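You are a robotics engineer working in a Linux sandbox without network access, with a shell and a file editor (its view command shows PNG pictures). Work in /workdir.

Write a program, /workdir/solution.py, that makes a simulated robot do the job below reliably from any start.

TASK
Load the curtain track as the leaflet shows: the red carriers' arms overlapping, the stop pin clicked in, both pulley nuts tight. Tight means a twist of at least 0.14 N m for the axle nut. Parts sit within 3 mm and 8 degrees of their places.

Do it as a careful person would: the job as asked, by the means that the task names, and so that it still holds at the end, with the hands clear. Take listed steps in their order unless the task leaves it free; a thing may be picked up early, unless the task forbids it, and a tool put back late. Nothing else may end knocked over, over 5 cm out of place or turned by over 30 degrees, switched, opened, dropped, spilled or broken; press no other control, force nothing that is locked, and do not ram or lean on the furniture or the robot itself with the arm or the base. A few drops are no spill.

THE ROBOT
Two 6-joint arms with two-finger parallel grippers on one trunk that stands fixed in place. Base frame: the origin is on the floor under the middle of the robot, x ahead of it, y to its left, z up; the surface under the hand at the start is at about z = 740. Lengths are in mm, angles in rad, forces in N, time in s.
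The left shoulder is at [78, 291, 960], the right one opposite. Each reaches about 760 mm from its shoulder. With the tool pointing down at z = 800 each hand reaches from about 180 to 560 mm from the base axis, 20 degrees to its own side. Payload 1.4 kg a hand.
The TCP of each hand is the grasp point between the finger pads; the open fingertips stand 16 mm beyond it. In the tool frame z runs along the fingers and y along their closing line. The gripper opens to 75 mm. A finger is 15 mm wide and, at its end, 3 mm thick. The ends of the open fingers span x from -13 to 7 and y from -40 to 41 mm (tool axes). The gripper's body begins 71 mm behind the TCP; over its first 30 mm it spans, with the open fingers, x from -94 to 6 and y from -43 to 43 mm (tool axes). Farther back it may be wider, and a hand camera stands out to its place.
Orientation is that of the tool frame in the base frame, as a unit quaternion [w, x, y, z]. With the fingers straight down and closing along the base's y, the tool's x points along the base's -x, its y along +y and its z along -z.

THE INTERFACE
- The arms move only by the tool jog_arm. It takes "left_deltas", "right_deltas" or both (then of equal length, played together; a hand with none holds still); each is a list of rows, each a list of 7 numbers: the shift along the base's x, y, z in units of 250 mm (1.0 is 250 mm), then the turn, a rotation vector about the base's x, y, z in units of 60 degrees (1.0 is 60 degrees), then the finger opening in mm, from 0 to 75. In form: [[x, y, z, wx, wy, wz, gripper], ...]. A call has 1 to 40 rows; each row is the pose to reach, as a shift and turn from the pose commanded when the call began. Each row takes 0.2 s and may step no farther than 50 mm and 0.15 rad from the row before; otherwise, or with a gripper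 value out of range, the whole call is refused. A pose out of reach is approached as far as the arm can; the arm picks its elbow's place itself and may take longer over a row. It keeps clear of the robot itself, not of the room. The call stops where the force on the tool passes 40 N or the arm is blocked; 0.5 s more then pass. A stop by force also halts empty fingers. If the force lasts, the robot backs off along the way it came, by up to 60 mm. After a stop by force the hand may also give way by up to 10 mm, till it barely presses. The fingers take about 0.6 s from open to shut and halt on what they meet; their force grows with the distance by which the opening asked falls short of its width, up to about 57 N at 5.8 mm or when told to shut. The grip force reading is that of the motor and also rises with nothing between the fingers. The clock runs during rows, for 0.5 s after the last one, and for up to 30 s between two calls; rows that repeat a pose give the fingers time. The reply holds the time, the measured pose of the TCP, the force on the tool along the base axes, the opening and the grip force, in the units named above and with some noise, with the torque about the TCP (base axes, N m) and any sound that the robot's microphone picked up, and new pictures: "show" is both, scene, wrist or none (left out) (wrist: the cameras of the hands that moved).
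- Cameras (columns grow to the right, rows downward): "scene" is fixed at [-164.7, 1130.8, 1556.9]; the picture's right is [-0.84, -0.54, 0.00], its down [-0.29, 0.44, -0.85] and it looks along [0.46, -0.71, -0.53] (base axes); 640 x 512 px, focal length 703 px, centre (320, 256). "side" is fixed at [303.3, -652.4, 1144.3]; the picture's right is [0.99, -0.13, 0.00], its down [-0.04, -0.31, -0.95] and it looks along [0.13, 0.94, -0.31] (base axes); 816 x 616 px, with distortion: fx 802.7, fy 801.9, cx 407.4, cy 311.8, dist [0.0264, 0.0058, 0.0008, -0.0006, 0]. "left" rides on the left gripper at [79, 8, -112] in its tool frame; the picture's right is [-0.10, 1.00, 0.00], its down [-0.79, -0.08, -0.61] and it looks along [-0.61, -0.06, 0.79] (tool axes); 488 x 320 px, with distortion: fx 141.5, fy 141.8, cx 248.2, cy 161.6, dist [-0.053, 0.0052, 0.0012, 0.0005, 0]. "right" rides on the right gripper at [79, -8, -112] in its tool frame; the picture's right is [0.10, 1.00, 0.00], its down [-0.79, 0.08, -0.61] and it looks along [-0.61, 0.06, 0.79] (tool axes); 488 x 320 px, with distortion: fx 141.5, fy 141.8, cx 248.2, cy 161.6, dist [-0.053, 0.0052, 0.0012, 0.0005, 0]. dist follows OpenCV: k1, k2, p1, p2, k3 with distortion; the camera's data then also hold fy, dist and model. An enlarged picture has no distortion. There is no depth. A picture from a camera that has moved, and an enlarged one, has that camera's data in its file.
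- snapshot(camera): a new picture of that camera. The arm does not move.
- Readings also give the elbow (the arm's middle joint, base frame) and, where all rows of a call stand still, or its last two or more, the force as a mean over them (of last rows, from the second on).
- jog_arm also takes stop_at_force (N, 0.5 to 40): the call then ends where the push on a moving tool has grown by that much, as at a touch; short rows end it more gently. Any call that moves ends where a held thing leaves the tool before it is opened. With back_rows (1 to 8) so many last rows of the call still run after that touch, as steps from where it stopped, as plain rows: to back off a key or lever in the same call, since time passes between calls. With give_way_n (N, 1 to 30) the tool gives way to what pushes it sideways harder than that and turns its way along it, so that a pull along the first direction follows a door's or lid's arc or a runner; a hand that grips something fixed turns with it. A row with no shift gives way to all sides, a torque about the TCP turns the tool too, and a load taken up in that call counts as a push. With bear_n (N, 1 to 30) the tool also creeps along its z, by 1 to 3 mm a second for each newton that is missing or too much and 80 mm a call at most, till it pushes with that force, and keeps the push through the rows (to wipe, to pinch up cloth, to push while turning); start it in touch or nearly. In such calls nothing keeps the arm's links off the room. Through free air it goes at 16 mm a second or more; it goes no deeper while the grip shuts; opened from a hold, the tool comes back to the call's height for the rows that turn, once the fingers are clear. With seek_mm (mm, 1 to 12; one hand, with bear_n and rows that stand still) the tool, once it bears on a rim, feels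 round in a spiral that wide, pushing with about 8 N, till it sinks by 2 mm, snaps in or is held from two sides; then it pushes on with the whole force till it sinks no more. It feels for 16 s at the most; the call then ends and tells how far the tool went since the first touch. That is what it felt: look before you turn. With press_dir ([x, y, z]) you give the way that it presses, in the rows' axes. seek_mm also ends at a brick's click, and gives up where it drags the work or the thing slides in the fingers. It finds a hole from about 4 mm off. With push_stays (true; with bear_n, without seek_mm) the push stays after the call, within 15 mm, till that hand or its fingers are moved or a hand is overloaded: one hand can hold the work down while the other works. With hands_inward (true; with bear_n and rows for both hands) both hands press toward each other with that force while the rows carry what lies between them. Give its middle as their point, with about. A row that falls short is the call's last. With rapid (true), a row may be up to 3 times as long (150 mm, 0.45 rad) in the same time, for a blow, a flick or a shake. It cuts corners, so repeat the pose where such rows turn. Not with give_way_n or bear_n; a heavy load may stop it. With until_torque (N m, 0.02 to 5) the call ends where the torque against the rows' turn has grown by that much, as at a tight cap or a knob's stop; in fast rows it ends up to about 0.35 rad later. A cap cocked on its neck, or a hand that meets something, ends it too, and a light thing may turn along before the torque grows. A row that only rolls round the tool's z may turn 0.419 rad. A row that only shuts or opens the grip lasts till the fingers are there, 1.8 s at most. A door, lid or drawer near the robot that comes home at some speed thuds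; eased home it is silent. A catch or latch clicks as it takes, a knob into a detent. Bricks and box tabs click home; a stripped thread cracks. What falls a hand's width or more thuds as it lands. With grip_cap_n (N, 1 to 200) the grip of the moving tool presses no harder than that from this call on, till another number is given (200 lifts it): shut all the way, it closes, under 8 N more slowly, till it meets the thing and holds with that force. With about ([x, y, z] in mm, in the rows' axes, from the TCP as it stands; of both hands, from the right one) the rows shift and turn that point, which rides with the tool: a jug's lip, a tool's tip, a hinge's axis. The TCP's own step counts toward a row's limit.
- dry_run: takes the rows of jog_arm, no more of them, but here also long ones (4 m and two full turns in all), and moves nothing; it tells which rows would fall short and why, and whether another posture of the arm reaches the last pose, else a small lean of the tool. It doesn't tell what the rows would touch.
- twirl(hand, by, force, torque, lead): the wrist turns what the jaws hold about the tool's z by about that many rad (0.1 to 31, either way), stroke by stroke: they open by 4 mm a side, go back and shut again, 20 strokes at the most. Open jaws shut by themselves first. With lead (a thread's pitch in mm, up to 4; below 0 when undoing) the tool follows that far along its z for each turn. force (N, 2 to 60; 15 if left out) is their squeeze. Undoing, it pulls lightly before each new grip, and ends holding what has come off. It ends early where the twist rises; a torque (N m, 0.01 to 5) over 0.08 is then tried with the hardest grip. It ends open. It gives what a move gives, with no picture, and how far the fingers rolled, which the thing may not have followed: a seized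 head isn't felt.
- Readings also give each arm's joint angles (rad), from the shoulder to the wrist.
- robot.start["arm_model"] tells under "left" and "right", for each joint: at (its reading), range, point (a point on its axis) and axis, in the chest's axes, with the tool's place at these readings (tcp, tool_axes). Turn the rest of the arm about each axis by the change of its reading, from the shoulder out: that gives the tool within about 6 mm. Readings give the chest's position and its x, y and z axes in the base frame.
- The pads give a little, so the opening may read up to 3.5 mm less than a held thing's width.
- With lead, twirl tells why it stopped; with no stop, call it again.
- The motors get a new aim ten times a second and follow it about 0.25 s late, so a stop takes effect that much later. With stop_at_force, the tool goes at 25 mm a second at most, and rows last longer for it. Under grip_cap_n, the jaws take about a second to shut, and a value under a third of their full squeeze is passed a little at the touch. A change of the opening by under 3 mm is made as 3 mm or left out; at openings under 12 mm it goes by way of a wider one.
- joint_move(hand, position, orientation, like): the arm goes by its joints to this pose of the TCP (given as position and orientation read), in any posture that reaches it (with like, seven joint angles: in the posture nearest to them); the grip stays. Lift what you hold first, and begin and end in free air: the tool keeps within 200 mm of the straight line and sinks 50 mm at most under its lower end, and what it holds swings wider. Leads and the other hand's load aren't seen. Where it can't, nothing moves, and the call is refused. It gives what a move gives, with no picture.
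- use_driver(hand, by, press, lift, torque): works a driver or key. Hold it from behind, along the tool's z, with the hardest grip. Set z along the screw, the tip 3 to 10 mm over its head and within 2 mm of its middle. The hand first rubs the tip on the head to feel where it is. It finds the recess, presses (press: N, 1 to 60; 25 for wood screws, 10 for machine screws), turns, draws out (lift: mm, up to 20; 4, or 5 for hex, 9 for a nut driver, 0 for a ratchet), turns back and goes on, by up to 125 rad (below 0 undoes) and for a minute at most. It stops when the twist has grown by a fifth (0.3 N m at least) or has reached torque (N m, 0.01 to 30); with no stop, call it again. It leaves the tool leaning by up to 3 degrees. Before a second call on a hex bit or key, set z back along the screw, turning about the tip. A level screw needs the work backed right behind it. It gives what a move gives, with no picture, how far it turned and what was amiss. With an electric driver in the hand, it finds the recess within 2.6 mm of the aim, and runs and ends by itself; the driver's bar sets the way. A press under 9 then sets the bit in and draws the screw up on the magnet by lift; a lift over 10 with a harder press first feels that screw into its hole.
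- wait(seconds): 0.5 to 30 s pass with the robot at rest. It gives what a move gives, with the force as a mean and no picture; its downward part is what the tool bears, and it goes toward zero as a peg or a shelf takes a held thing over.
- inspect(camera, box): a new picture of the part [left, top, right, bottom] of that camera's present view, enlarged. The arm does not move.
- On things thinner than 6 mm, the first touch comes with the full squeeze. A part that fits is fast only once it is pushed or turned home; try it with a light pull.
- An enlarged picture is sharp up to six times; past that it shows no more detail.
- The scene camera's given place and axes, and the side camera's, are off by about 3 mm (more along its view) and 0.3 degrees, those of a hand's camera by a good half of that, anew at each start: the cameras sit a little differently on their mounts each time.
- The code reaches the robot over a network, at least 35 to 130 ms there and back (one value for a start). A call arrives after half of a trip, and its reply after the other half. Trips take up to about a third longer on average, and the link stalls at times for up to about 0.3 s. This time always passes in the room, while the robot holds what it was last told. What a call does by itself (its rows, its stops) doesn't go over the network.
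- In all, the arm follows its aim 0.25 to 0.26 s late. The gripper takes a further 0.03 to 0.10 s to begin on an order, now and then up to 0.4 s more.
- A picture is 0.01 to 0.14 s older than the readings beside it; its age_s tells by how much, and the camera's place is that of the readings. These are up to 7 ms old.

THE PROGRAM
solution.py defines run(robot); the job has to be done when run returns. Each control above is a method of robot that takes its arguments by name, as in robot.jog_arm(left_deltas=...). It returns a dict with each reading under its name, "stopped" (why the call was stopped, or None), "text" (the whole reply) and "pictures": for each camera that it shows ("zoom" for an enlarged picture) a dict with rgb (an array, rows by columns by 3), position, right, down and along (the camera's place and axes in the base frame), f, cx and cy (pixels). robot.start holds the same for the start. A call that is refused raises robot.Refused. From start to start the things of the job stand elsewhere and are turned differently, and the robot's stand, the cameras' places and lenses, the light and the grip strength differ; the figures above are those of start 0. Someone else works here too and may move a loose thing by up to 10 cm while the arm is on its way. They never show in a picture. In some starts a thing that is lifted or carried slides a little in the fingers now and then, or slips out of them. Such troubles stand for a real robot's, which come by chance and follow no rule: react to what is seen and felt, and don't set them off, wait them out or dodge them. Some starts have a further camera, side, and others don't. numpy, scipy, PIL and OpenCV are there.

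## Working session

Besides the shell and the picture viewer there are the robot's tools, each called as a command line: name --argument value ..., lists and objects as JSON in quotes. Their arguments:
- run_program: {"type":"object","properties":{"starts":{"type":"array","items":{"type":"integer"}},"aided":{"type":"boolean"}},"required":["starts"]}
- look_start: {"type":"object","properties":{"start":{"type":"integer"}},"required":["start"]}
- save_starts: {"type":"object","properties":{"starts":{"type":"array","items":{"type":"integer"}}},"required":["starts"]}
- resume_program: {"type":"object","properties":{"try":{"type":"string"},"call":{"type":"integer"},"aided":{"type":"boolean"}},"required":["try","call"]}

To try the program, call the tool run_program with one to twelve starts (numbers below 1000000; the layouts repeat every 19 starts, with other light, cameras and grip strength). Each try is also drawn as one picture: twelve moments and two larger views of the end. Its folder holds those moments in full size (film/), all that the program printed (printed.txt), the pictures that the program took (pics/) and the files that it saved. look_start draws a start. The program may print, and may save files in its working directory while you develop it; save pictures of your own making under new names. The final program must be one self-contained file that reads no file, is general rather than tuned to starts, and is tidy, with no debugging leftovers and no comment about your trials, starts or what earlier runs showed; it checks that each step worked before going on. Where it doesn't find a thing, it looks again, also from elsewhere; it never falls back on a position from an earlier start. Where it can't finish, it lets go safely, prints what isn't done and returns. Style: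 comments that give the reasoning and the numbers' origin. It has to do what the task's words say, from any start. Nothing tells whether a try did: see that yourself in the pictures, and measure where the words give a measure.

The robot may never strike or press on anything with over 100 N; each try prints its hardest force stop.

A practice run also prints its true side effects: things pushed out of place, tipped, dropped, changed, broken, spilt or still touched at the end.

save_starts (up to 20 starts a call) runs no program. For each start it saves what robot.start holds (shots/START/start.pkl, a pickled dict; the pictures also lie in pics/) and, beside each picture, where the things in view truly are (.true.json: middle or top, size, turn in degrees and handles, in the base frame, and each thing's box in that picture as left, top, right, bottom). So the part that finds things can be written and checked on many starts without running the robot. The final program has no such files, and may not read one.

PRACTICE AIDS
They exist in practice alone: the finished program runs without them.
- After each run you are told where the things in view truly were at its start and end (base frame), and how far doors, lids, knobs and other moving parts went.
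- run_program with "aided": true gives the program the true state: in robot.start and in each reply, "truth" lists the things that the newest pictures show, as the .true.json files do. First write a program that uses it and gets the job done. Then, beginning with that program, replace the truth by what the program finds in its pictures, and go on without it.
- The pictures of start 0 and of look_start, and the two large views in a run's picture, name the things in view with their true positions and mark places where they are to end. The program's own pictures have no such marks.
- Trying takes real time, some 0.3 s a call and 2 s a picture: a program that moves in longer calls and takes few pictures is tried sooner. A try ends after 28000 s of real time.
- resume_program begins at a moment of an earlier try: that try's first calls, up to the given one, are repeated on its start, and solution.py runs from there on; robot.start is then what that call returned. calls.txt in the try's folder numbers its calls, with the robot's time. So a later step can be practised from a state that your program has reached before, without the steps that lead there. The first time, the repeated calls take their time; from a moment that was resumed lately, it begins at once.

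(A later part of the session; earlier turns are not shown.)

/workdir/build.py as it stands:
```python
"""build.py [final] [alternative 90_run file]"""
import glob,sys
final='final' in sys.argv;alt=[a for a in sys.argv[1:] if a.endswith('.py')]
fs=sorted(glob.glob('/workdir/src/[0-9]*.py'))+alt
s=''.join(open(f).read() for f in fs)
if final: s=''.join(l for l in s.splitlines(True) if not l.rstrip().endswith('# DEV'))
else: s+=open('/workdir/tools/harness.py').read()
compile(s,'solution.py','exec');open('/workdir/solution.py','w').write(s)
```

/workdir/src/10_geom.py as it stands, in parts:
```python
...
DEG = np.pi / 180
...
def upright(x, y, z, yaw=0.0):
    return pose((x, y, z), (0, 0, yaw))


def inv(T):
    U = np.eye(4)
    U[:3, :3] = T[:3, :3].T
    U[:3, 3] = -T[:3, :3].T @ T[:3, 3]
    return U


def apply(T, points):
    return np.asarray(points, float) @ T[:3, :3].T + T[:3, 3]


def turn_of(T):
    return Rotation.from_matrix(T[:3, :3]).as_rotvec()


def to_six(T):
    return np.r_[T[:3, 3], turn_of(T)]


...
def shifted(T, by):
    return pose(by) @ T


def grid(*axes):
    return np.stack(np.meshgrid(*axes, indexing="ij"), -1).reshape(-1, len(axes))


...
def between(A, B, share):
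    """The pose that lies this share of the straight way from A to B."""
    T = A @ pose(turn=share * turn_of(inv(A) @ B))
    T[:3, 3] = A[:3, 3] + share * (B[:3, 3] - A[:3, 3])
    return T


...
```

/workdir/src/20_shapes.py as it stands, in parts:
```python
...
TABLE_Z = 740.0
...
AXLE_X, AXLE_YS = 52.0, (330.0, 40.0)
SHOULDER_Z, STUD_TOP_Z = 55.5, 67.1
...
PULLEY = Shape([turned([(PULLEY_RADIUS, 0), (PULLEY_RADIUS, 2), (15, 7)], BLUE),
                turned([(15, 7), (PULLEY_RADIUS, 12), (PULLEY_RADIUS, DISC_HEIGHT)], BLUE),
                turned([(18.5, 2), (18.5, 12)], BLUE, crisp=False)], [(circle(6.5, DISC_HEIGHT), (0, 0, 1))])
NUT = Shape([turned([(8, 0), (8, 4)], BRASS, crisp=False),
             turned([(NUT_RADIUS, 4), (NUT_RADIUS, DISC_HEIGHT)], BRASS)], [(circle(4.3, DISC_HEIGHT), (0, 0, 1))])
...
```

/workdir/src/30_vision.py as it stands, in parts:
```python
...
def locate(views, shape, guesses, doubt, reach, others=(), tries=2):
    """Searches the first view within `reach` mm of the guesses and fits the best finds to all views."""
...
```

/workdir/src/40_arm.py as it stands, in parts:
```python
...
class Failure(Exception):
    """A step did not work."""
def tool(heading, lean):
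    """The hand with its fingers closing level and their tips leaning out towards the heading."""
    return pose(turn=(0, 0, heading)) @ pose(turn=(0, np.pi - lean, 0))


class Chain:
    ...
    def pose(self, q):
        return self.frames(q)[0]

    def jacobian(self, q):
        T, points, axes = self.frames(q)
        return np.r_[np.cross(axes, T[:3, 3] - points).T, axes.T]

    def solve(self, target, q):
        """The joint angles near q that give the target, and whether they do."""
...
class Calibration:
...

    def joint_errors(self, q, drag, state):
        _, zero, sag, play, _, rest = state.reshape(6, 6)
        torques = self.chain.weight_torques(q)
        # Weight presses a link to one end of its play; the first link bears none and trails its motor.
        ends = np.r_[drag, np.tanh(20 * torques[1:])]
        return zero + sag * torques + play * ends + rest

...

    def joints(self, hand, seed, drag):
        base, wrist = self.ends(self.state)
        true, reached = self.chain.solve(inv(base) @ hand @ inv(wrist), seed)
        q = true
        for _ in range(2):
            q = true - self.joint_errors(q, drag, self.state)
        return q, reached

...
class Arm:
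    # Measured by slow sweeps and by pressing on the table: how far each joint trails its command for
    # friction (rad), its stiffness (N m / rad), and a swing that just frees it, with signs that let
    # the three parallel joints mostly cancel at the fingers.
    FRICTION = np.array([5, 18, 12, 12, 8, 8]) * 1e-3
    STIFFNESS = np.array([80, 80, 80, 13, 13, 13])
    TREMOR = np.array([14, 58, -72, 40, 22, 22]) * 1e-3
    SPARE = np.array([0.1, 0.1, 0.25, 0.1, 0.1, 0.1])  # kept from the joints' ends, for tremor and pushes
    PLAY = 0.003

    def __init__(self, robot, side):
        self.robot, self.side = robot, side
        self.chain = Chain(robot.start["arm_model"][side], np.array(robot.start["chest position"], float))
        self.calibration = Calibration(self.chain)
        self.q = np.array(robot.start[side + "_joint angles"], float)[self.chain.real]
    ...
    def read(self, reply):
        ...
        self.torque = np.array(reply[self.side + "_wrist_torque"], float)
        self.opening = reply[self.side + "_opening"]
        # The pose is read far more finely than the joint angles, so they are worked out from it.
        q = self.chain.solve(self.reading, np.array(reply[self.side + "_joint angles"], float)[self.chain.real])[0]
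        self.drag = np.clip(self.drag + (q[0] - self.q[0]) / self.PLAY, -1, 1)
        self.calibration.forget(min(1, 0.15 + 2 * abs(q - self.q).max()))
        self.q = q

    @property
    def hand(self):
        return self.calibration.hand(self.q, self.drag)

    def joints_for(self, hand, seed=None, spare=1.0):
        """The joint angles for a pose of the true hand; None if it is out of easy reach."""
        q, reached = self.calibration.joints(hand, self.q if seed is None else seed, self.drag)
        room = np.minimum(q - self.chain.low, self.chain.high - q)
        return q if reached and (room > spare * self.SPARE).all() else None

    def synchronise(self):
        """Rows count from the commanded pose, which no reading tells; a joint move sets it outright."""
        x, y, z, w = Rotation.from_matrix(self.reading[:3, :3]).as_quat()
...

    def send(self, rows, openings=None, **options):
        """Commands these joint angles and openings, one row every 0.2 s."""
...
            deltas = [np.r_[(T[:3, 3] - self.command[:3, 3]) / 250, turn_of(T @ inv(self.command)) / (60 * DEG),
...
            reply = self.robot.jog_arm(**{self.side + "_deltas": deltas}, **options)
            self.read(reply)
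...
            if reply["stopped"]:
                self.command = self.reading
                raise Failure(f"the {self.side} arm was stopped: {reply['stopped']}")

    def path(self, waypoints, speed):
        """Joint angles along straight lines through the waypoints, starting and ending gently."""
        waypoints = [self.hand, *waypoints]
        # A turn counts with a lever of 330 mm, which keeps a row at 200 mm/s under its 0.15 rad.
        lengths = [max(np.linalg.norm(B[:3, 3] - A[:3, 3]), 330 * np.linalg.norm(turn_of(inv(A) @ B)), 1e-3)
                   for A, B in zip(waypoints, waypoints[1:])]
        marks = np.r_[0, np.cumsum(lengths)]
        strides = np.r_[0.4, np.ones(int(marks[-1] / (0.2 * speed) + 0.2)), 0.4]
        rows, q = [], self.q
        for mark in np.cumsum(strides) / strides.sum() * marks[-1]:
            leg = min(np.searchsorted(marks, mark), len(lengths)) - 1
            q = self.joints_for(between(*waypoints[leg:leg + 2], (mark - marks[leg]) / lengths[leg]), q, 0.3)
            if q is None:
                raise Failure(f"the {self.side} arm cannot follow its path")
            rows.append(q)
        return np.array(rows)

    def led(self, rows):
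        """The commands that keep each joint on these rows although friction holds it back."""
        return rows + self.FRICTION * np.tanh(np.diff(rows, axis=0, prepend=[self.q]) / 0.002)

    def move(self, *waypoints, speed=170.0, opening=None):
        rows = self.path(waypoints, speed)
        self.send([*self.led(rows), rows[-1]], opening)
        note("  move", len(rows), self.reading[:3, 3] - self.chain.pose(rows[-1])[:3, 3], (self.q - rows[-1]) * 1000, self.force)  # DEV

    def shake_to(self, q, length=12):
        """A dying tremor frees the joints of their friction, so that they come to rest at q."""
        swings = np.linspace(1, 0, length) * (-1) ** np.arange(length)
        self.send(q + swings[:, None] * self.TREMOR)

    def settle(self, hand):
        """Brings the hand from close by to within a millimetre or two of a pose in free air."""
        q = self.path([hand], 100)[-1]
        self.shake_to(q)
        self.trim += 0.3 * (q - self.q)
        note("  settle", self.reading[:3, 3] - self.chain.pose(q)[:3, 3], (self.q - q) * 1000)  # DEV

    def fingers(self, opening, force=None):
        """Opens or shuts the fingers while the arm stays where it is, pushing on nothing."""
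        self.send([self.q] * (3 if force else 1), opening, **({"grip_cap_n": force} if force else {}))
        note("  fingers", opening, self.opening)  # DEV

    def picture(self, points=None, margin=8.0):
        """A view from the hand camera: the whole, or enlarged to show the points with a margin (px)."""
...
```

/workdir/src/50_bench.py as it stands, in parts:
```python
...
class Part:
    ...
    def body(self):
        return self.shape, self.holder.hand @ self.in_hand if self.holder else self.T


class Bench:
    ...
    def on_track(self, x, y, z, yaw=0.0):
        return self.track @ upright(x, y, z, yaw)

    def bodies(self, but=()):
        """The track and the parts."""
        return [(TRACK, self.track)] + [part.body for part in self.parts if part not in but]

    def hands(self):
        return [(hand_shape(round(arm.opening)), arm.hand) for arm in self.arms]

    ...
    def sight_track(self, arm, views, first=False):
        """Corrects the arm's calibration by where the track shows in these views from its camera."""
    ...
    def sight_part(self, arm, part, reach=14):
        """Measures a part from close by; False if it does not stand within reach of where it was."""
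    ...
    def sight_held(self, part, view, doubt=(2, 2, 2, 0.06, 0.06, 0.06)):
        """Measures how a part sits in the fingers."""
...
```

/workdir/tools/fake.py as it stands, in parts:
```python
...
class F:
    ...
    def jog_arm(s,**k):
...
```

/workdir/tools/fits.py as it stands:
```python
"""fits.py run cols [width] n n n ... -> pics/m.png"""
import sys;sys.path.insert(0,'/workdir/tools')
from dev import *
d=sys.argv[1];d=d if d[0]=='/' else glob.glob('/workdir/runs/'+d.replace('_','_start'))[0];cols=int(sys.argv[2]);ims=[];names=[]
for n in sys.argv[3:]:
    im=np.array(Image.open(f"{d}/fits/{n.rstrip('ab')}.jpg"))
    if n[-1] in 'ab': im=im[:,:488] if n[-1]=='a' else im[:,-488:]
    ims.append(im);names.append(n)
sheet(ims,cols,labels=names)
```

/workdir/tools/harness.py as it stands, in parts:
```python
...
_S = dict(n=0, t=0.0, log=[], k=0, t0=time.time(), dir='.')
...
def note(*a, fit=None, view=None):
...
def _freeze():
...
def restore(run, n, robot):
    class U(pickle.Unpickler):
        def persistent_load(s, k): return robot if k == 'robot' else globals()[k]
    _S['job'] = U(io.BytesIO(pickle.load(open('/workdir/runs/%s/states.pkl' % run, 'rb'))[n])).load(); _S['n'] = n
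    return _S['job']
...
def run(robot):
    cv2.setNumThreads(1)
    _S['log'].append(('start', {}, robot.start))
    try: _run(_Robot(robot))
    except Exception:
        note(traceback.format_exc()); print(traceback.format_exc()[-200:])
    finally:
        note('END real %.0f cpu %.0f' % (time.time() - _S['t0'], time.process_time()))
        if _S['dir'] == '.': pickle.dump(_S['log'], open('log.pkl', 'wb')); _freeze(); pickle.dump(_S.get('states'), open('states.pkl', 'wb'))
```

run_program --starts '[6]'

```text
start 6: the program ran to its end; ended at 126 s after 92 calls; force stops 0; side effects: ct glider5 is still touched; picture: runs/012_start6/film.png
truly, at the start (base frame, mm): curtain glider middle [530.0, 226.0, 767.0], turned -87.0 degrees; curtain glider middle [422.0, 53.0, 767.0], turned -105.0 degrees; curtain glider middle [415.0, -14.0, 767.0], turned -81.0 degrees; curtain glider middle [421.0, -115.0, 767.0], turned -68.0 degrees; master carrier middle [476.0, 401.0, 767.0], turned -71.0 degrees; master carrier middle [402.0, 238.0, 767.0], turned 72.0 degrees; curtain glider middle [430.0, 130.0, 767.0], turned -113.0 degrees; curtain glider middle [489.0, 168.0, 767.0], turned -104.0 degrees; curtain glider middle [518.0, 81.0, 767.0], turned -88.0 degrees; curtain glider middle [522.0, -30.0, 767.0], turned -102.0 degrees; cord pulley middle [556.0, 454.0, 747.0], turned -54.0 degrees; cord pulley middle [436.0, 518.0, 747.0], turned -67.0 degrees; stop pin middle [602.0, -130.0, 763.0], turned -90.0 degrees; axle nut middle [384.0, 368.0, 747.0], turned 174.0 degrees; axle nut middle [387.0, 454.0, 747.0], turned 151.0 degrees
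truly, at the end (base frame, mm): curtain glider middle [578.0, 385.0, 808.0], turned -89.0 degrees; curtain glider middle [422.0, 53.0, 767.0], turned -105.0 degrees; curtain glider middle [415.0, -14.0, 767.0], turned -81.0 degrees; curtain glider middle [421.0, -115.0, 767.0], turned -68.0 degrees; master carrier middle [476.0, 401.0, 767.0], turned -71.0 degrees; master carrier middle [402.0, 238.0, 767.0], turned 72.0 degrees; curtain glider middle [430.0, 130.0, 767.0], turned -113.0 degrees; curtain glider middle [577.0, 81.0, 809.0], turned -92.0 degrees; curtain glider middle [518.0, 81.0, 767.0], turned -88.0 degrees; curtain glider middle [522.0, -30.0, 767.0], turned -102.0 degrees; cord pulley middle [556.0, 454.0, 747.0], turned -54.0 degrees; cord pulley middle [436.0, 518.0, 747.0], turned -67.0 degrees; stop pin middle [602.0, -130.0, 763.0], turned -90.0 degrees; axle nut middle [384.0, 368.0, 747.0], turned 174.0 degrees; axle nut middle [387.0, 454.0, 747.0], turned 151.0 degrees; curtain track leaflet middle [801.0, 109.0, 873.0], turned -69.0 degrees
           ~~~~~~~~~~~~^^
Refused: row 1 steps farther than a row can; nothing moved
```

```bash
cd /workdir && awk '/MODE/{p=1} /FINAL/{print;p=0} p&&/move/{print $1,$5,$6,$7,$(NF-2),$(NF-1),$NF} /MODE|AT|END|Error|Failure|grasp err/' runs/012*/dev.txt | cut -c1-150
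```

```text
32 58s grasp err [0.3 2.1 -0.4 -0.0 0.4 -0.0] 
33 59s grasp err [-0.7 1.5 0.1 0.1 0.2 -0.1] 
39 66s AT [2.4 -18.1 57.5 0.8 0.0 0.1] 
42 68s AT [1.5 -18.8 40.4 0.1 -0.1 -0.1] 
45 70s AT [0.9 -16.7 40.5 -0.9 -0.1 -0.4] 
48 74s AT [1.4 19.8 40.4 -0.8 -0.1 -0.3] 
48 74s MODE a 
49 [1.0 -3.5 -0.7] [0.4 0.3 1.1]
50 [-0.5 -1.9 -0.6] [-1.1 -0.2 -0.2]
51 [1.4 -3.2 -0.8] [-1.2 -0.3 2.5]
52 [-0.4 -2.4 -0.8] [0.7 -0.4 -0.2]
53 [0.6 -1.4 -0.6] [1.2 0.7 1.0]
54 [1.2 -6.8 -0.6] [-1.6 -0.4 1.5]
55 [-0.6 -3.8 -0.0] [-0.5 -0.2 -0.5]
56 [-0.5 -0.9 0.2] [1.3 0.1 0.6]
58 91s AT [-0.1 333.4 40.8 0.5 0.6 0.4] 
59 [0.9 -3.0 -0.2] [0.0 0.0 2.1]
61 93s AT [1.2 339.9 40.5 1.2 0.2 0.3] 
63 [-1.1 -1.0 -3.6] [0.1 0.7 -0.3]
65 97s FINAL 344.20 [1.4 339.6 40.0 0.0 0.0 1.3] 
70 103s grasp err [1.1 0.3 -0.3 0.2 0.3 0.1] 
71 105s grasp err [1.1 1.0 -0.2 -0.1 0.3 -0.1] 
77 110s AT [-0.5 -18.3 51.0 0.1 0.4 -0.3] 
80 113s AT [1.8 -17.1 40.3 -0.0 -0.0 -0.0] 
83 115s AT [1.2 -15.7 40.5 -0.4 -0.4 -0.4] 
86 118s AT [1.6 19.9 40.5 -0.7 0.1 -0.7] 
86 118s MODE b 
88 [-2.2 -24.9 -0.2] [0.8 -2.9 -0.6]
89 [-4.9 -49.7 2.8] [-0.5 -7.3 -0.8]
91 125s AT [-4.0 35.7 41.6 -2.6 1.1 -4.7] 
92 row 1 steps can; nothing moved
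else: mode == 'b' else -11), **k)
File in move  809, in move
Refused: farther than a can; nothing moved
92 125s END real 101 cpu 21 
```

```bash
cd /workdir && python - <<'E'
s=open('src/40_arm.py').read()
a=s.index("    def send(");b=s.index("    def path(")
s=s[:a]+'''    def send(self, rows, openings=None, **options):
        """Commands these joint angles and openings, one row every 0.2 s."""
        plan = [(self.command, self.asked_opening)]
        for q, opening in zip(rows, np.broadcast_to(self.asked_opening if openings is None else openings, len(rows))):
            A, B = plan[-1][0], self.chain.pose(q + self.trim)
            step = to_six(inv(A) @ B)
            pieces = 1 + int(max(np.linalg.norm(step[:3]) / 49, np.linalg.norm(step[3:]) / 0.145))
            plan += [(between(A, B, (i + 1) / pieces), opening) for i in range(pieces)]
        for first in range(1, len(plan), 40):
            batch = plan[first:first + 40]
            deltas = [np.r_[(T[:3, 3] - self.command[:3, 3]) / 250, turn_of(T @ inv(self.command)) / (60 * DEG),
                            opening].tolist() for T, opening in batch]
            reply = self.robot.jog_arm(**{self.side + "_deltas": deltas}, **options)
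            self.read(reply)
            self.command, self.asked_opening = batch[-1]
            if reply["stopped"]:
                self.command = self.reading
                raise Failure(f"the {self.side} arm was stopped: {reply['stopped']}")

'''+s[b:]
open('src/40_arm.py','w').write(s)
E
cp src/90_run.py /tmp/exp_runner.py
cat > src/90_run.py <<'E'


def run(robot):
    b = restore("012_start6", 27, robot)
    arm = b.left
    AY = 330
    def where(p): return to_six(inv(b.on_track(AXLE_X, AY, 0)) @ p.body[1]) * [1, 1, 1, 57, 57, 57]
    for shape, R, h in ((PULLEY, 24, 5.5), (NUT, 13, 4)):
        part = max([p for p in b.parts if p.shape is shape], key=lambda p: p.T[0, 3])
        def grasp(az): return pose(apply(part.T, (0, 0, h))) @ tool(az, 36 * DEG) @ pose((-6, 0, -15))
        az = next(a * DEG for a in (10, 0, 20, -10, 30, -20, 40, -30, 50, -40, -50) if arm.joints_for(grasp(a * DEG)) is not None and arm.joints_for(shifted(grasp(a * DEG), (0, 0, 120))) is not None)
        note("az", az / DEG)
        arm.move(shifted(grasp(az), (0, 0, 120)), shifted(grasp(az), (0, 0, 50)), opening=2 * R + 16)
        b.sight_track(arm, [arm.picture()])
        b.sight_part(arm, part)
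        arm.move(grasp(az), speed=50)
        b.sight_part(arm, part, 6)
        arm.move(grasp(az), speed=50)
        note("grasp err", to_six(inv(grasp(az)) @ arm.hand) * [1, 1, 1, 57, 57, 57])
        arm.fingers(0, 20)
        part.holder, part.in_hand = arm, inv(arm.hand) @ upright(*part.T[:3, 3], az)
        arm.move(shifted(arm.hand, (0, 0, 120)), speed=100)
        b.sight_held(part, arm.picture(apply(part.body[1], part.shape.corners)), (2, 2, 2, .06, .06, .001))
        def at(z, yaw=0): return b.on_track(AXLE_X, AY, z, yaw) @ inv(part.in_hand)
        def look():
            v = arm.picture(apply(b.on_track(AXLE_X, AY, 0), grid((-25, 25), (-35, 35), (35, 90))), 0)
            b.sight_track(arm, [arm.picture(), v])
            if part.holder: b.sight_held(part, v, (1, 1, 1, .03, .03, .001))
            note("AT", where(part), arm.force, arm.torque * 100)
        arm.move(at(120), at(STUD_TOP_Z + 8))
        look()
        for i in range(4):
            arm.settle(at(STUD_TOP_Z + 4)); look()
            if np.linalg.norm(where(part)[:2]) < .6: break
        if shape is PULLEY:
            for z in (58, 48, 38):
                arm.move(at(z), speed=20); look()
            arm.fingers(60)
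            part.T, part.holder = b.on_track(AXLE_X, AY, 40), None
            arm.move(shifted(arm.hand, (0, 0, 30))); look()
            arm.move(shifted(arm.hand, (0, 0, 60)))
            continue
        for z in (66, 61):
            arm.move(at(z), speed=20); look()
        arm.shake_to(arm.joints_for(at(61))); look()
        arm.move(at(61, -35 * DEG)); look()
        z = where(part)[2]
        for k in range(8):
            arm.fingers(38)
            arm.move(at(z + 1, 45 * DEG))
            arm.fingers(0, 20)
            look()
            arm.move(at(z - 2, -35 * DEG))
            look()
            z = where(part)[2]
E
python build.py
```

```text
(no output)
```

resume_program --try "012_start6" --call 27

```text
start 6: the program ran to its end; ended at 225 s after 135 calls; force stops 0; side effects: none; picture: runs/013_start6/film.png
truly, at the start (base frame, mm): curtain glider middle [530.0, 226.0, 767.0], turned -87.0 degrees; curtain glider middle [422.0, 53.0, 767.0], turned -105.0 degrees; curtain glider middle [415.0, -14.0, 767.0], turned -81.0 degrees; curtain glider middle [421.0, -115.0, 767.0], turned -68.0 degrees; master carrier middle [476.0, 401.0, 767.0], turned -71.0 degrees; master carrier middle [402.0, 238.0, 767.0], turned 72.0 degrees; curtain glider middle [430.0, 130.0, 767.0], turned -113.0 degrees; curtain glider middle [489.0, 168.0, 767.0], turned -104.0 degrees; curtain glider middle [518.0, 81.0, 767.0], turned -88.0 degrees; curtain glider middle [522.0, -30.0, 767.0], turned -102.0 degrees; cord pulley middle [556.0, 454.0, 747.0], turned -54.0 degrees; cord pulley middle [436.0, 518.0, 747.0], turned -67.0 degrees; stop pin middle [602.0, -130.0, 763.0], turned -90.0 degrees; axle nut middle [384.0, 368.0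, 747.0], turned 174.0 degrees; axle nut middle [387.0, 454.0, 747.0], turned 151.0 degrees
truly, at the end (base frame, mm): curtain glider middle [530.0, 226.0, 767.0], turned -87.0 degrees; curtain glider middle [422.0, 53.0, 767.0], turned -105.0 degrees; curtain glider middle [415.0, -14.0, 767.0], turned -81.0 degrees; curtain glider middle [421.0, -115.0, 767.0], turned -68.0 degrees; master carrier middle [476.0, 401.0, 767.0], turned -71.0 degrees; master carrier middle [402.0, 238.0, 767.0], turned 72.0 degrees; curtain glider middle [430.0, 130.0, 767.0], turned -113.0 degrees; curtain glider middle [489.0, 168.0, 767.0], turned -104.0 degrees; curtain glider middle [518.0, 81.0, 767.0], turned -88.0 degrees; curtain glider middle [522.0, -30.0, 767.0], turned -102.0 degrees; cord pulley middle [630.0, 375.0, 788.0], turned -65.0 degrees; cord pulley middle [436.0, 518.0, 747.0], turned -67.0 degrees; stop pin middle [602.0, -130.0, 763.0], turned -90.0 degrees; axle nut middle [782.0, 376.0, 747.0], turned 45.0 degrees; axle nut middle [387.0, 454.0, 747.0], turned 151.0 degrees; curtain track leaflet middle [801.0, 109.0, 873.0], turned -69.0 degrees
```

```bash
cd /workdir && ls runs | tail -2; grep -E "AT|END|Error|Failure|grasp err|az|TEXT|held|part " runs/013*/dev.txt | cut -c1-130 | awk '/held/{printf "%s %s ", $(NF-2),$NF; next} {print}'
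```

```text
012_start6
013_start6
27 0s az 10.00 
30 51s part [-0.4 -0.1 -0.8 -0.1 0.1 1.9] 0.88 316 #2
32 54s part [0.4 -1.9 0.0 0.1 0.0 0.2] 0.76 445 #3
33 56s grasp err [-2.8 1.6 -1.2 -0.2 -0.7 0.0] 
0.70 #4 0.79 #6 39 62s AT [1.2 1.7 75.5 -0.0 0.1 0.3] [0.4 0.5 -0.6] [0.0 -2.0 -2.0] 
0.80 #8 42 66s AT [-1.5 -1.6 67.7 -0.1 -0.6 0.1] [-1.0 -0.3 -1.5] [2.0 -3.0 3.0] 
0.80 #10 45 70s AT [-2.3 -0.8 68.8 -0.1 0.2 -0.0] [-0.6 -0.2 -0.3] [-1.0 -2.0 0.0] 
0.77 #12 48 74s AT [-0.3 -0.4 69.0 0.0 0.1 0.1] [1.9 0.2 -1.4] [-1.0 4.0 1.0] 
0.79 #14 51 76s AT [-1.6 -0.5 58.6 0.0 0.1 -0.0] [2.2 0.1 -0.6] [0.0 2.0 0.0] 
0.74 #16 54 78s AT [-0.5 -0.3 48.6 0.1 0.1 0.0] [0.6 0.3 -0.5] [-1.0 -2.0 -1.0] 
0.78 #18 57 81s AT [0.4 -0.1 39.9 0.0 -0.2 0.1] [-0.9 -0.3 -0.9] [0.0 0.0 1.0] 
61 84s AT [0.0 0.0 40.0 0.0 0.0 0.0] [-0.7 0.2 0.3] [2.0 1.0 -1.0] 
62 86s az 10.00 
65 90s part [0.4 -0.7 -0.6 -0.1 0.0 2.4] 0.90 151 #21
67 92s part [0.5 0.7 -0.1 0.0 0.1 -0.0] 0.85 170 #22
68 94s grasp err [0.6 0.6 0.1 -0.1 0.3 -0.1] 
0.82 #23 0.83 #25 74 101s AT [-2.6 3.0 75.6 0.1 0.2 0.4] [-2.1 -0.6 -1.0] [1.0 -2.0 0.0] 
0.85 #27 77 105s AT [-1.2 -0.4 67.6 -0.3 0.7 -0.0] [0.9 0.4 -0.5] [0.0 -1.0 3.0] 
0.87 #29 80 109s AT [-2.1 -1.6 67.9 -0.0 0.2 -0.2] [0.1 -0.2 -0.1] [2.0 0.0 -1.0] 
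0.82 #31 83 113s AT [-0.8 1.4 70.5 -0.0 0.3 0.0] [-1.8 -0.2 0.1] [-2.0 1.0 -1.0] 
0.85 #33 86 117s AT [-1.2 -2.1 68.9 -0.2 0.4 -0.3] [-0.5 -0.4 0.0] [2.0 4.0 -5.0] 
0.82 #35 89 119s AT [0.2 -1.9 67.7 -0.1 0.0 -0.3] [0.3 -0.2 -0.5] [-4.0 4.0 1.0] 
0.83 #37 92 121s AT [3.4 -1.2 67.4 0.0 -0.8 -0.3] [-1.0 -0.3 0.7] [-2.0 2.0 6.0] 
0.82 #39 95 125s AT [3.9 1.4 67.4 0.3 -0.8 -0.0] [-1.1 -0.4 0.6] [0.0 2.0 -1.0] 
0.84 #41 98 129s AT [2.7 -0.5 67.3 0.2 -0.5 -34.6] [-0.1 0.2 -0.1] [-4.0 -2.0 2.0] 
0.04 #43 103 136s AT [3.4 2.4 75.7 -0.4 -1.0 44.7] [2.1 -0.1 0.3] [-2.0 2.0 2.0] 
0.08 #45 106 140s AT [3.2 -0.4 71.8 0.8 -0.8 -34.6] [-0.1 -0.5 0.4] [-3.0 2.0 1.0] 
0.04 #47 111 148s AT [2.7 2.4 80.1 -0.3 -0.9 44.6] [1.7 0.2 -0.3] [-2.0 -2.0 4.0] 
0.15 #49 114 152s AT [3.5 -1.0 78.1 0.6 -0.8 -34.8] [-1.5 -0.5 0.1] [-4.0 4.0 4.0] 
0.03 #51 119 160s AT [4.0 1.5 85.2 -0.2 -1.1 44.7] [-0.2 0.5 0.1] [-3.0 1.0 1.0] 
0.06 #53 122 164s AT [3.6 0.5 83.8 0.8 -1.0 -34.6] [-2.1 -0.2 0.8] [1.0 1.0 0.0] 
0.03 #55 127 172s AT [3.5 1.6 92.2 -0.5 -1.1 44.5] [-1.1 0.6 -0.2] [-3.0 -1.0 -1.0] 
0.09 #57 130 177s AT [2.3 -2.7 86.2 0.3 -0.5 -35.2] [-0.6 -0.7 0.2] [7.0 -2.0 -2.0] 
0.07 #59 135 184s AT [1.3 1.4 91.6 -0.2 -0.6 44.6] [1.8 0.9 0.3] [4.0 2.0 -3.0] 
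0.09 #61 138 189s AT [2.4 -1.4 88.5 0.4 -0.6 -34.7] [2.0 0.4 0.4] [0.0 4.0 0.0] 
0.00 #63 143 196s AT [2.2 2.0 94.9 -0.4 -0.9 44.8] [1.6 -0.1 0.0] [-4.0 1.0 -3.0] 
0.08 #65 146 201s AT [3.8 -1.0 91.4 0.4 -0.7 -34.9] [0.3 -0.1 0.0] [2.0 3.0 6.0] 
0.00 #67 151 208s AT [3.7 1.6 96.1 -0.5 -1.0 44.5] [3.8 0.1 -0.1] [-1.0 2.0 0.0] 
0.26 #69 154 213s AT [3.8 0.3 99.2 0.9 -1.2 -34.6] [-3.3 -1.2 -0.5] [4.0 2.0 -1.0] 
0.0] 0 159 220s AT [2.3 1.6 106.1 -0.3 -0.7 44.6] [-0.6 0.2 -0.8] [0.0 3.0 0.0] 
0.34 #72 162 224s AT [2.9 -1.3 104.5 0.4 -0.8 -34.8] [1.1 0.7 -0.4] [0.0 2.0 1.0] 
162 224s END real 152 cpu 21 
```

```bash
cd /workdir && sed -n '1,3p;$p' runs/013_start6/calls.txt; ls runs/013_start6/pics | head -12 | tr '\n' ' '; python tools/fits.py 013_6 3 3 19b 22 23 37 43
```

```text
1 0.8 s joint_move
2 2.7 s jog_arm
3 3.5 s joint_move
162 224.6 s snapshot
038_left.json 038_left.png 039_zoom.json 039_zoom.png 041_zoom.json 041_zoom.png 046_zoom.json 046_zoom.png 048_zoom.json 048_zoom.png 049_left.json 049_left.png 
```

View /workdir/pics/m.png

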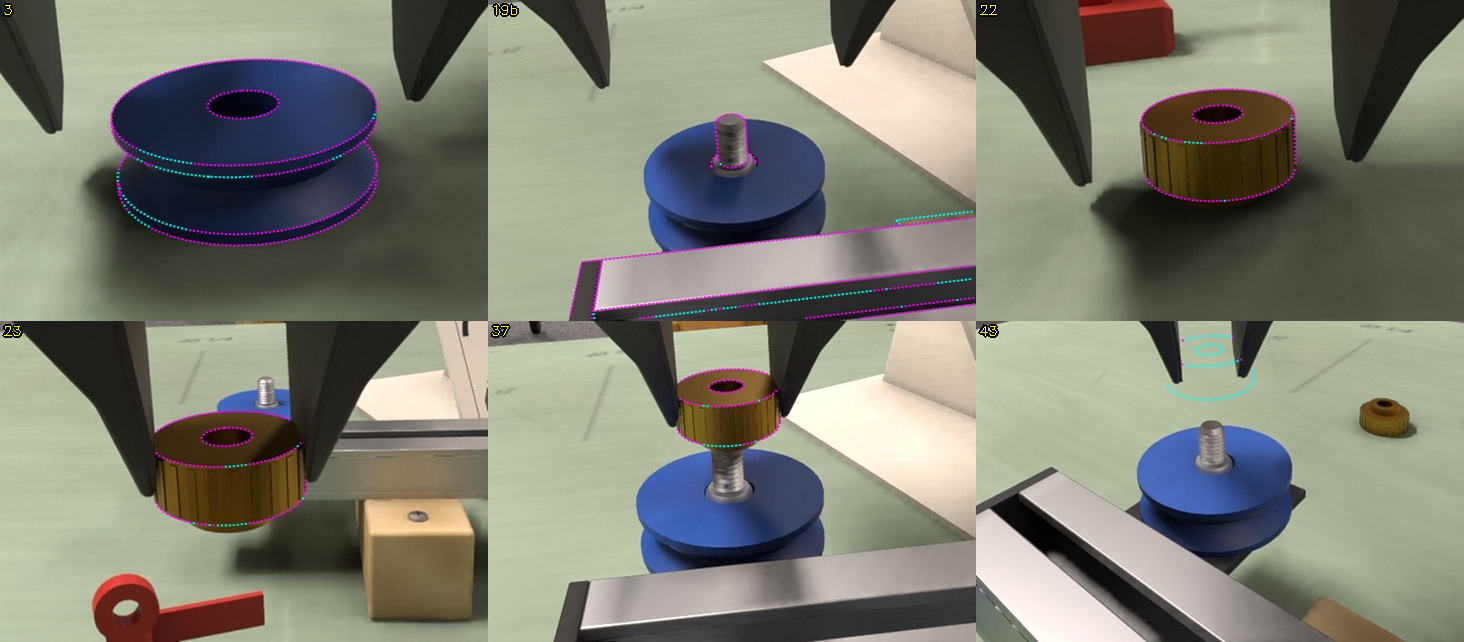

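```bash
cd /workdir && python - <<'E'
s=open('src/40_arm.py').read()
s=s.replace('''    def joints_for(self, hand, seed=None, spare=1.0):
        """The joint angles for a pose of the true hand; None if it is out of easy reach."""
        q, reached = self.calibration.joints(hand, self.q if seed is None else seed, self.drag)
''','''    def joints_for(self, hand, seed=None, spare=1.0):
        """The joint angles for a pose of the true hand; None if it is out of easy reach."""
        q, reached = self.calibration.joints(hand, self.q if seed is None else seed)
''')
s=s.replace('''    def joints(self, hand, seed, drag):''','''    def joints(self, hand, seed):''').replace("q = true - self.joint_errors(q, drag, self.state)","q = true - self.joint_errors(q, 0, self.state)")
a=s.index("        rows, q = [], self.q\n");b=s.index("    def led(")
s=s[:a]+'''        stops = np.cumsum(strides) / strides.sum() * marks[-1]
        legs = np.minimum(np.searchsorted(marks, stops), len(lengths)) - 1
        return self.rows_for([between(*waypoints[leg:leg + 2], (stop - marks[leg]) / lengths[leg])
                              for stop, leg in zip(stops, legs)])

    def rows_for(self, hands):
        """Joint angles for these poses in turn; the first motor has to run ahead by its play."""
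        rows, q, play = [], self.q, max(-self.calibration.state[18], 0)
        for hand in hands:
            first, q = q[0], self.joints_for(hand, q, spare=0.3)
            if q is None:
                raise Failure(f"the {self.side} arm cannot follow its path")
            if abs(q[0] - first + play * self.drag) > 5e-4 or rows:
                q[0] += play * np.sign(q[0] - link)
            rows.append(q)
        return np.array(rows)

'''+s[b:]
s=s.replace('''        rows, q, play = [], self.q, max(-self.calibration.state[18], 0)
        for hand in hands:
            first, q = q[0], self.joints_for(hand, q, spare=0.3)
            if q is None:
                raise Failure(f"the {self.side} arm cannot follow its path")
            if abs(q[0] - first + play * self.drag) > 5e-4 or rows:
                q[0] += play * np.sign(q[0] - link)
            rows.append(q)
''','''        rows, q, drag, play = [], self.q, self.drag, self.calibration.first_play
        link = q[0] - play * drag
        for hand in hands:
            q = self.joints_for(hand, q, spare=0.3)
            if q is None:
                raise Failure(f"the {self.side} arm cannot follow its path")
            if abs(q[0] - link) > 6e-4:
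                drag, link = np.sign(q[0] - link), q[0]
            rows.append(np.r_[link + play * drag, q[1:]])
''')
s=s.replace('''    def joint_errors(''','''    @property
    def first_play(self):
        return max(-self.state[18], 0)

    def joint_errors(''')
s=s.replace('''    def move(self, *waypoints, speed=170.0, opening=None):
        rows = self.path(waypoints, speed)
        self.send([*self.led(rows), rows[-1]], opening)
''','''    def bearing(self, q, down):
        """What has to be added to the commands for the hand to bear down with this force (N)."""
        return -down * 1e-3 * self.chain.jacobian(q)[2] / self.STIFFNESS

    def move(self, *waypoints, speed=170.0, opening=None, down=0.0):
        self.follow(self.path(waypoints, speed), opening, down)

    def follow(self, rows, opening=None, down=0.0):
        self.send([q + self.bearing(q, down) for q in (*self.led(rows), rows[-1])], opening)
''')
s=s.replace("np.array([14, 58, -72, 40, 22, 22])","np.array([0, 58, -72, 40, 0, 0])")
s=s.replace('''        self.send(q + swings[:, None] * self.TREMOR)
''','''        lead = (self.led(q[None])[0] - q) * (self.TREMOR == 0)
        self.send(q + swings[:, None] * self.TREMOR + (abs(swings) > 0.5)[:, None] * lead)
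''')
open('src/40_arm.py','w').write(s)
E
cat > src/90_run.py <<'E'


def run(robot):
    b = restore("013_start6", 89, robot)
    arm = b.left
    AY = 330
    def where(p): return to_six(inv(b.on_track(AXLE_X, AY, 0)) @ p.body[1]) * [1, 1, 1, 57, 57, 57]
    part = next(p for p in b.parts if p.holder)
    def at(z, yaw=0, x=0, y=0): return b.on_track(AXLE_X + x, AY + y, z, yaw) @ inv(part.in_hand)
    def look():
        v = arm.picture(apply(b.on_track(AXLE_X, AY, 0), grid((-25, 25), (-35, 35), (35, 90))), 0)
        b.sight_track(arm, [arm.picture(), v])
        if not b.sight_held(part, v, (2, 2, 2, .03, .03, .001)): raise Failure("lost")
        note("AT", where(part), arm.force, arm.torque * 100)
    for k in range(3):
        arm.move(at(67), speed=20, down=5); look()
        if where(part)[2] < 66: break
        t = np.sqrt(np.linspace(0.01, 1, 38))
        arm.follow(arm.rows_for([at(67, 0, 3 * s * np.cos(22 * s), 3 * s * np.sin(22 * s)) for s in t] + [at(67)]), down=5); look()
        if where(part)[2] < 66: break
    arm.move(at(where(part)[2], -35 * DEG), down=4); look()
    z = where(part)[2]
    held = part.in_hand
    for k in range(6):
        arm.fingers(38)
        part.in_hand = held
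        arm.move(at(z + .5, 45 * DEG))
        arm.fingers(0, 20)
        look()
        arm.move(at(z, -35 * DEG), down=2)
        look()
        z = where(part)[2]
E
python build.py
```

```text
(no output)
```

resume_program --try "013_start6" --call 89

```text
start 6: the program ran to its end; ended at 176 s after 34 calls; force stops 0; side effects: ct nut0 is still touched; picture: runs/014_start6/film.png
truly, at the start (base frame, mm): curtain glider middle [530.0, 226.0, 767.0], turned -87.0 degrees; curtain glider middle [422.0, 53.0, 767.0], turned -105.0 degrees; curtain glider middle [415.0, -14.0, 767.0], turned -81.0 degrees; curtain glider middle [421.0, -115.0, 767.0], turned -68.0 degrees; master carrier middle [476.0, 401.0, 767.0], turned -71.0 degrees; master carrier middle [402.0, 238.0, 767.0], turned 72.0 degrees; curtain glider middle [430.0, 130.0, 767.0], turned -113.0 degrees; curtain glider middle [489.0, 168.0, 767.0], turned -104.0 degrees; curtain glider middle [518.0, 81.0, 767.0], turned -88.0 degrees; curtain glider middle [522.0, -30.0, 767.0], turned -102.0 degrees; cord pulley middle [556.0, 454.0, 747.0], turned -54.0 degrees; cord pulley middle [436.0, 518.0, 747.0], turned -67.0 degrees; stop pin middle [602.0, -130.0, 763.0], turned -90.0 degrees; axle nut middle [384.0, 368.0, 747.0], turned 174.0 degrees; axle nut middle [387.0, 454.0, 747.0], turned 151.0 degrees
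truly, at the end (base frame, mm): curtain glider middle [530.0, 226.0, 767.0], turned -87.0 degrees; curtain glider middle [422.0, 53.0, 767.0], turned -105.0 degrees; curtain glider middle [415.0, -14.0, 767.0], turned -81.0 degrees; curtain glider middle [421.0, -115.0, 767.0], turned -68.0 degrees; master carrier middle [476.0, 401.0, 767.0], turned -71.0 degrees; master carrier middle [402.0, 238.0, 767.0], turned 72.0 degrees; curtain glider middle [430.0, 130.0, 767.0], turned -113.0 degrees; curtain glider middle [489.0, 168.0, 767.0], turned -104.0 degrees; curtain glider middle [518.0, 81.0, 767.0], turned -88.0 degrees; curtain glider middle [522.0, -30.0, 767.0], turned -102.0 degrees; cord pulley middle [630.0, 375.0, 788.0], turned -65.0 degrees; cord pulley middle [436.0, 518.0, 747.0], turned -67.0 degrees; stop pin middle [602.0, -130.0, 763.0], turned -90.0 degrees; axle nut middle [629.0, 375.0, 810.0], turned 50.0 degrees; axle nut middle [387.0, 454.0, 747.0], turned 151.0 degrees; curtain track leaflet middle [801.0, 109.0, 873.0], turned -69.0 degrees
 in look
    if not b.sight_held(part, v, (2, 2, 2, .03, .03, .001)): raise Failure("lost")
                                                             ^^^^^^^^^^^^^^^^^^^^^
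<run_path>.Failure: lost
```

```bash
cd /workdir && grep -E "AT|END|Error|Failure|grasp err|az|TEXT|held|part " runs/014*/dev.txt | cut -c1-130 | awk '/held/{printf "%s %s ", $(NF-2),$NF; next} {print}'
```

```text
0.85 #2 92 121s AT [-0.6 -2.0 67.2 -0.0 0.2 -0.2] [-0.2 0.3 6.4] [0.0 1.0 -5.0] 
0.81 #4 95 130s AT [-0.5 -1.9 67.2 -0.3 -0.1 -0.4] [-1.8 -0.7 6.0] [1.0 1.0 -1.0] 
0.84 #6 98 132s AT [-0.6 -1.9 67.3 -0.2 -0.0 -0.3] [-0.7 -1.0 4.7] [1.0 2.0 3.0] 
0.82 #8 101 142s AT [-0.8 -1.5 67.3 -0.1 -0.1 -0.2] [-0.8 -0.5 1.7] [-2.0 -8.0 2.0] 
0.83 #10 104 144s AT [-1.0 -1.5 67.4 -0.0 -0.0 -0.1] [-0.3 0.4 3.6] [-1.0 -1.0 -1.0] 
0.82 #12 107 154s AT [-1.3 -1.4 67.4 -0.1 -0.4 -0.1] [-0.1 -0.7 2.2] [2.0 -4.0 -1.0] 
0.88 #14 110 157s AT [0.1 -0.1 62.6 -0.1 0.0 -34.6] [-1.3 -2.1 0.5] [-5.0 -4.0 -1.0] 
0.83 #16 115 164s AT [0.3 -0.0 62.6 -0.2 -0.0 44.6] [-0.9 0.3 0.4] [1.0 -5.0 -2.0] 
0.83 #18 118 169s AT [-0.1 0.0 62.5 -0.0 0.0 -34.3] [-0.5 0.2 -0.7] [-6.0 -4.0 4.0] 
0.29 #20 .001)): Failure("lost") <run_path>.Failure: lost
123 176s END real 92 cpu 6 
```

```bash
cd /workdir && python tools/fits.py 014_6 3 14 18 20; grep -E "^(119|12[0-3]) " runs/014*/dev.txt | cut -c1-140
```

```text
119 171s   fingers 38 37.60 
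120 174s   move 15 [2.3 1.0 6.3] [-2.6 -14.9 8.8 -13.8 -5.5 -8.7] [-1.0 -0.3 -0.4] 
121 176s   fingers 0 24.40 
123 176s sight left [-0.0 0.6 1.0 -0.0 0.0 -0.2] 0.79 825 #19
123 176s held [-0.7 -0.1 0.8 0.1 0.7 -0.0] 0.29 86 #20
123 176s Traceback (most recent call last):
123 176s END real 92 cpu 6 
```

View /workdir/pics/m.png

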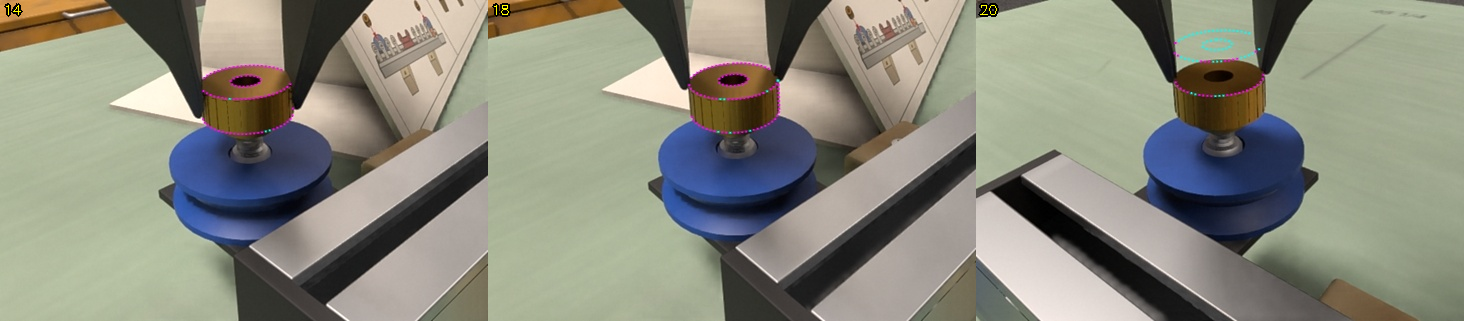

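```bash
cd /workdir && python - <<'E'
s=open('src/40_arm.py').read()
s=s.replace('''        self.send([q + self.bearing(q, down) for q in (*self.led(rows), rows[-1])], opening)
        note("  move", len(rows), self.reading[:3, 3] - self.chain.pose(rows[-1])[:3, 3], (self.q - rows[-1]) * 1000, self.force)  # DEV
''','''        _S.setdefault("moves", []).append([self.side, self.q, rows, self.trim.copy(), self.asked_opening, down])  # DEV
        self.send([q + self.bearing(q, down) for q in self.led(rows)], opening)
        _S["moves"][-1] += [self.q, self.reading[:3, 3] - self.chain.pose(rows[-1])[:3, 3]]  # DEV
        note("  move", len(rows), self.reading[:3, 3] - self.chain.pose(rows[-1])[:3, 3], (self.q - rows[-1]) * 1000, self.force)  # DEV
''')
open('src/40_arm.py','w').write(s)
s=open('tools/harness.py').read()
s=s.replace("_freeze(); pickle.dump(_S.get('states')","pickle.dump(_S.get('moves'), open('moves.pkl', 'wb')); _freeze(); pickle.dump(_S.get('states')")
open('tools/harness.py','w').write(s)
E
cat > src/90_run.py <<'E'


def run(robot):
    b = restore("014_start6", 110, robot)
    arm = b.left
    AY = 330
    part = next(p for p in b.parts if p.holder)
    z = 62.6
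    part.holder, part.T = None, b.on_track(AXLE_X, AY, z)
    def at(z, az): return b.on_track(AXLE_X, AY, z + 3.5) @ tool(az * DEG, 36 * DEG) @ pose((-6, 0, -15))
    def height():
        v = arm.picture(apply(b.on_track(AXLE_X, AY, 0), grid((-25, 25), (-35, 35), (35, 90))), 0)
        b.sight_track(arm, [arm.picture(), v])
        f = locate([v], NUT, [part.T], [.5, .5, 2, .01, .01, .001], 4, b.bodies([part]) + b.hands())
        note("NUT", (inv(b.on_track(AXLE_X, AY, 0)) @ f.T)[:3, 3], f.support, fit=f)
        return f.T[2, 3] - TABLE_Z
    for k in range(30):
        arm.fingers(38)
        arm.move(at(z, 45))
        for i in range(3):
            if np.linalg.norm(arm.hand[:3, 3] - at(z, 45)[:3, 3]) < 2.2: break
            arm.move(at(z, 45))
        arm.fingers(0, 8)
        arm.move(at(z, -45), down=1)
        qc = arm.chain.solve(arm.command, arm.q)[0]
        note("STROKE", k, i, turn_of(arm.hand @ inv(at(z, -45))) / DEG, arm.force, arm.torque * 100, (qc - arm.q) * 1000)
        tight = arm.torque[2] > 0.12
        if k % 3 == 0 or tight: z = height(); part.T = b.on_track(AXLE_X, AY, z)
        if tight: break
    for cap in (8, 12, 16, 22, 30, 45, 60):
        arm.fingers(38)
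        arm.move(at(z, 15)); arm.move(at(z, 15))
        arm.fingers(0, cap)
        arm.move(at(z, -20), speed=60)
        qc = arm.chain.solve(arm.command, arm.q)[0]
        note("STROKE", cap, _S['last']['left_finger_force'], turn_of(arm.hand @ inv(at(z, -20))) / DEG, arm.force, arm.torque * 100, (qc - arm.q) * 1000)
        height()
E
python build.py
```

```text
(no output)
```

resume_program --try "014_start6" --call 110 --aided true

```text
start 6: the program ran to its end; ended at 511 s after 188 calls; force stops 0; side effects: none; picture: runs/015_start6/film.png
truly, at the start (base frame, mm): curtain glider middle [530.0, 226.0, 767.0], turned -87.0 degrees; curtain glider middle [422.0, 53.0, 767.0], turned -105.0 degrees; curtain glider middle [415.0, -14.0, 767.0], turned -81.0 degrees; curtain glider middle [421.0, -115.0, 767.0], turned -68.0 degrees; master carrier middle [476.0, 401.0, 767.0], turned -71.0 degrees; master carrier middle [402.0, 238.0, 767.0], turned 72.0 degrees; curtain glider middle [430.0, 130.0, 767.0], turned -113.0 degrees; curtain glider middle [489.0, 168.0, 767.0], turned -104.0 degrees; curtain glider middle [518.0, 81.0, 767.0], turned -88.0 degrees; curtain glider middle [522.0, -30.0, 767.0], turned -102.0 degrees; cord pulley middle [556.0, 454.0, 747.0], turned -54.0 degrees; cord pulley middle [436.0, 518.0, 747.0], turned -67.0 degrees; stop pin middle [602.0, -130.0, 763.0], turned -90.0 degrees; axle nut middle [384.0, 368.0, 747.0], turned 174.0 degrees; axle nut middle [387.0, 454.0, 747.0], turned 151.0 degrees
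truly, at the end (base frame, mm): curtain glider middle [530.0, 226.0, 767.0], turned -87.0 degrees; curtain glider middle [422.0, 53.0, 767.0], turned -105.0 degrees; curtain glider middle [415.0, -14.0, 767.0], turned -81.0 degrees; curtain glider middle [421.0, -115.0, 767.0], turned -68.0 degrees; master carrier middle [476.0, 401.0, 767.0], turned -71.0 degrees; master carrier middle [402.0, 238.0, 767.0], turned 72.0 degrees; curtain glider middle [430.0, 130.0, 767.0], turned -113.0 degrees; curtain glider middle [489.0, 168.0, 767.0], turned -104.0 degrees; curtain glider middle [518.0, 81.0, 767.0], turned -88.0 degrees; curtain glider middle [522.0, -30.0, 767.0], turned -102.0 degrees; cord pulley middle [630.0, 375.0, 788.0], turned -65.0 degrees; cord pulley middle [436.0, 518.0, 747.0], turned -67.0 degrees; stop pin middle [602.0, -130.0, 763.0], turned -90.0 degrees; axle nut middle [629.0, 375.0, 803.0], turned 168.0 degrees; axle nut middle [387.0, 454.0, 747.0], turned 151.0 degrees; curtain track leaflet middle [801.0, 109.0, 873.0], turned -69.0 degrees
{self.side} arm was stopped: {reply['stopped']}")
<run_path>.Failure: the left arm was stopped: stopped in row 11 (left hand): the held thing left the tool; the commanded pose is now the measured one
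```

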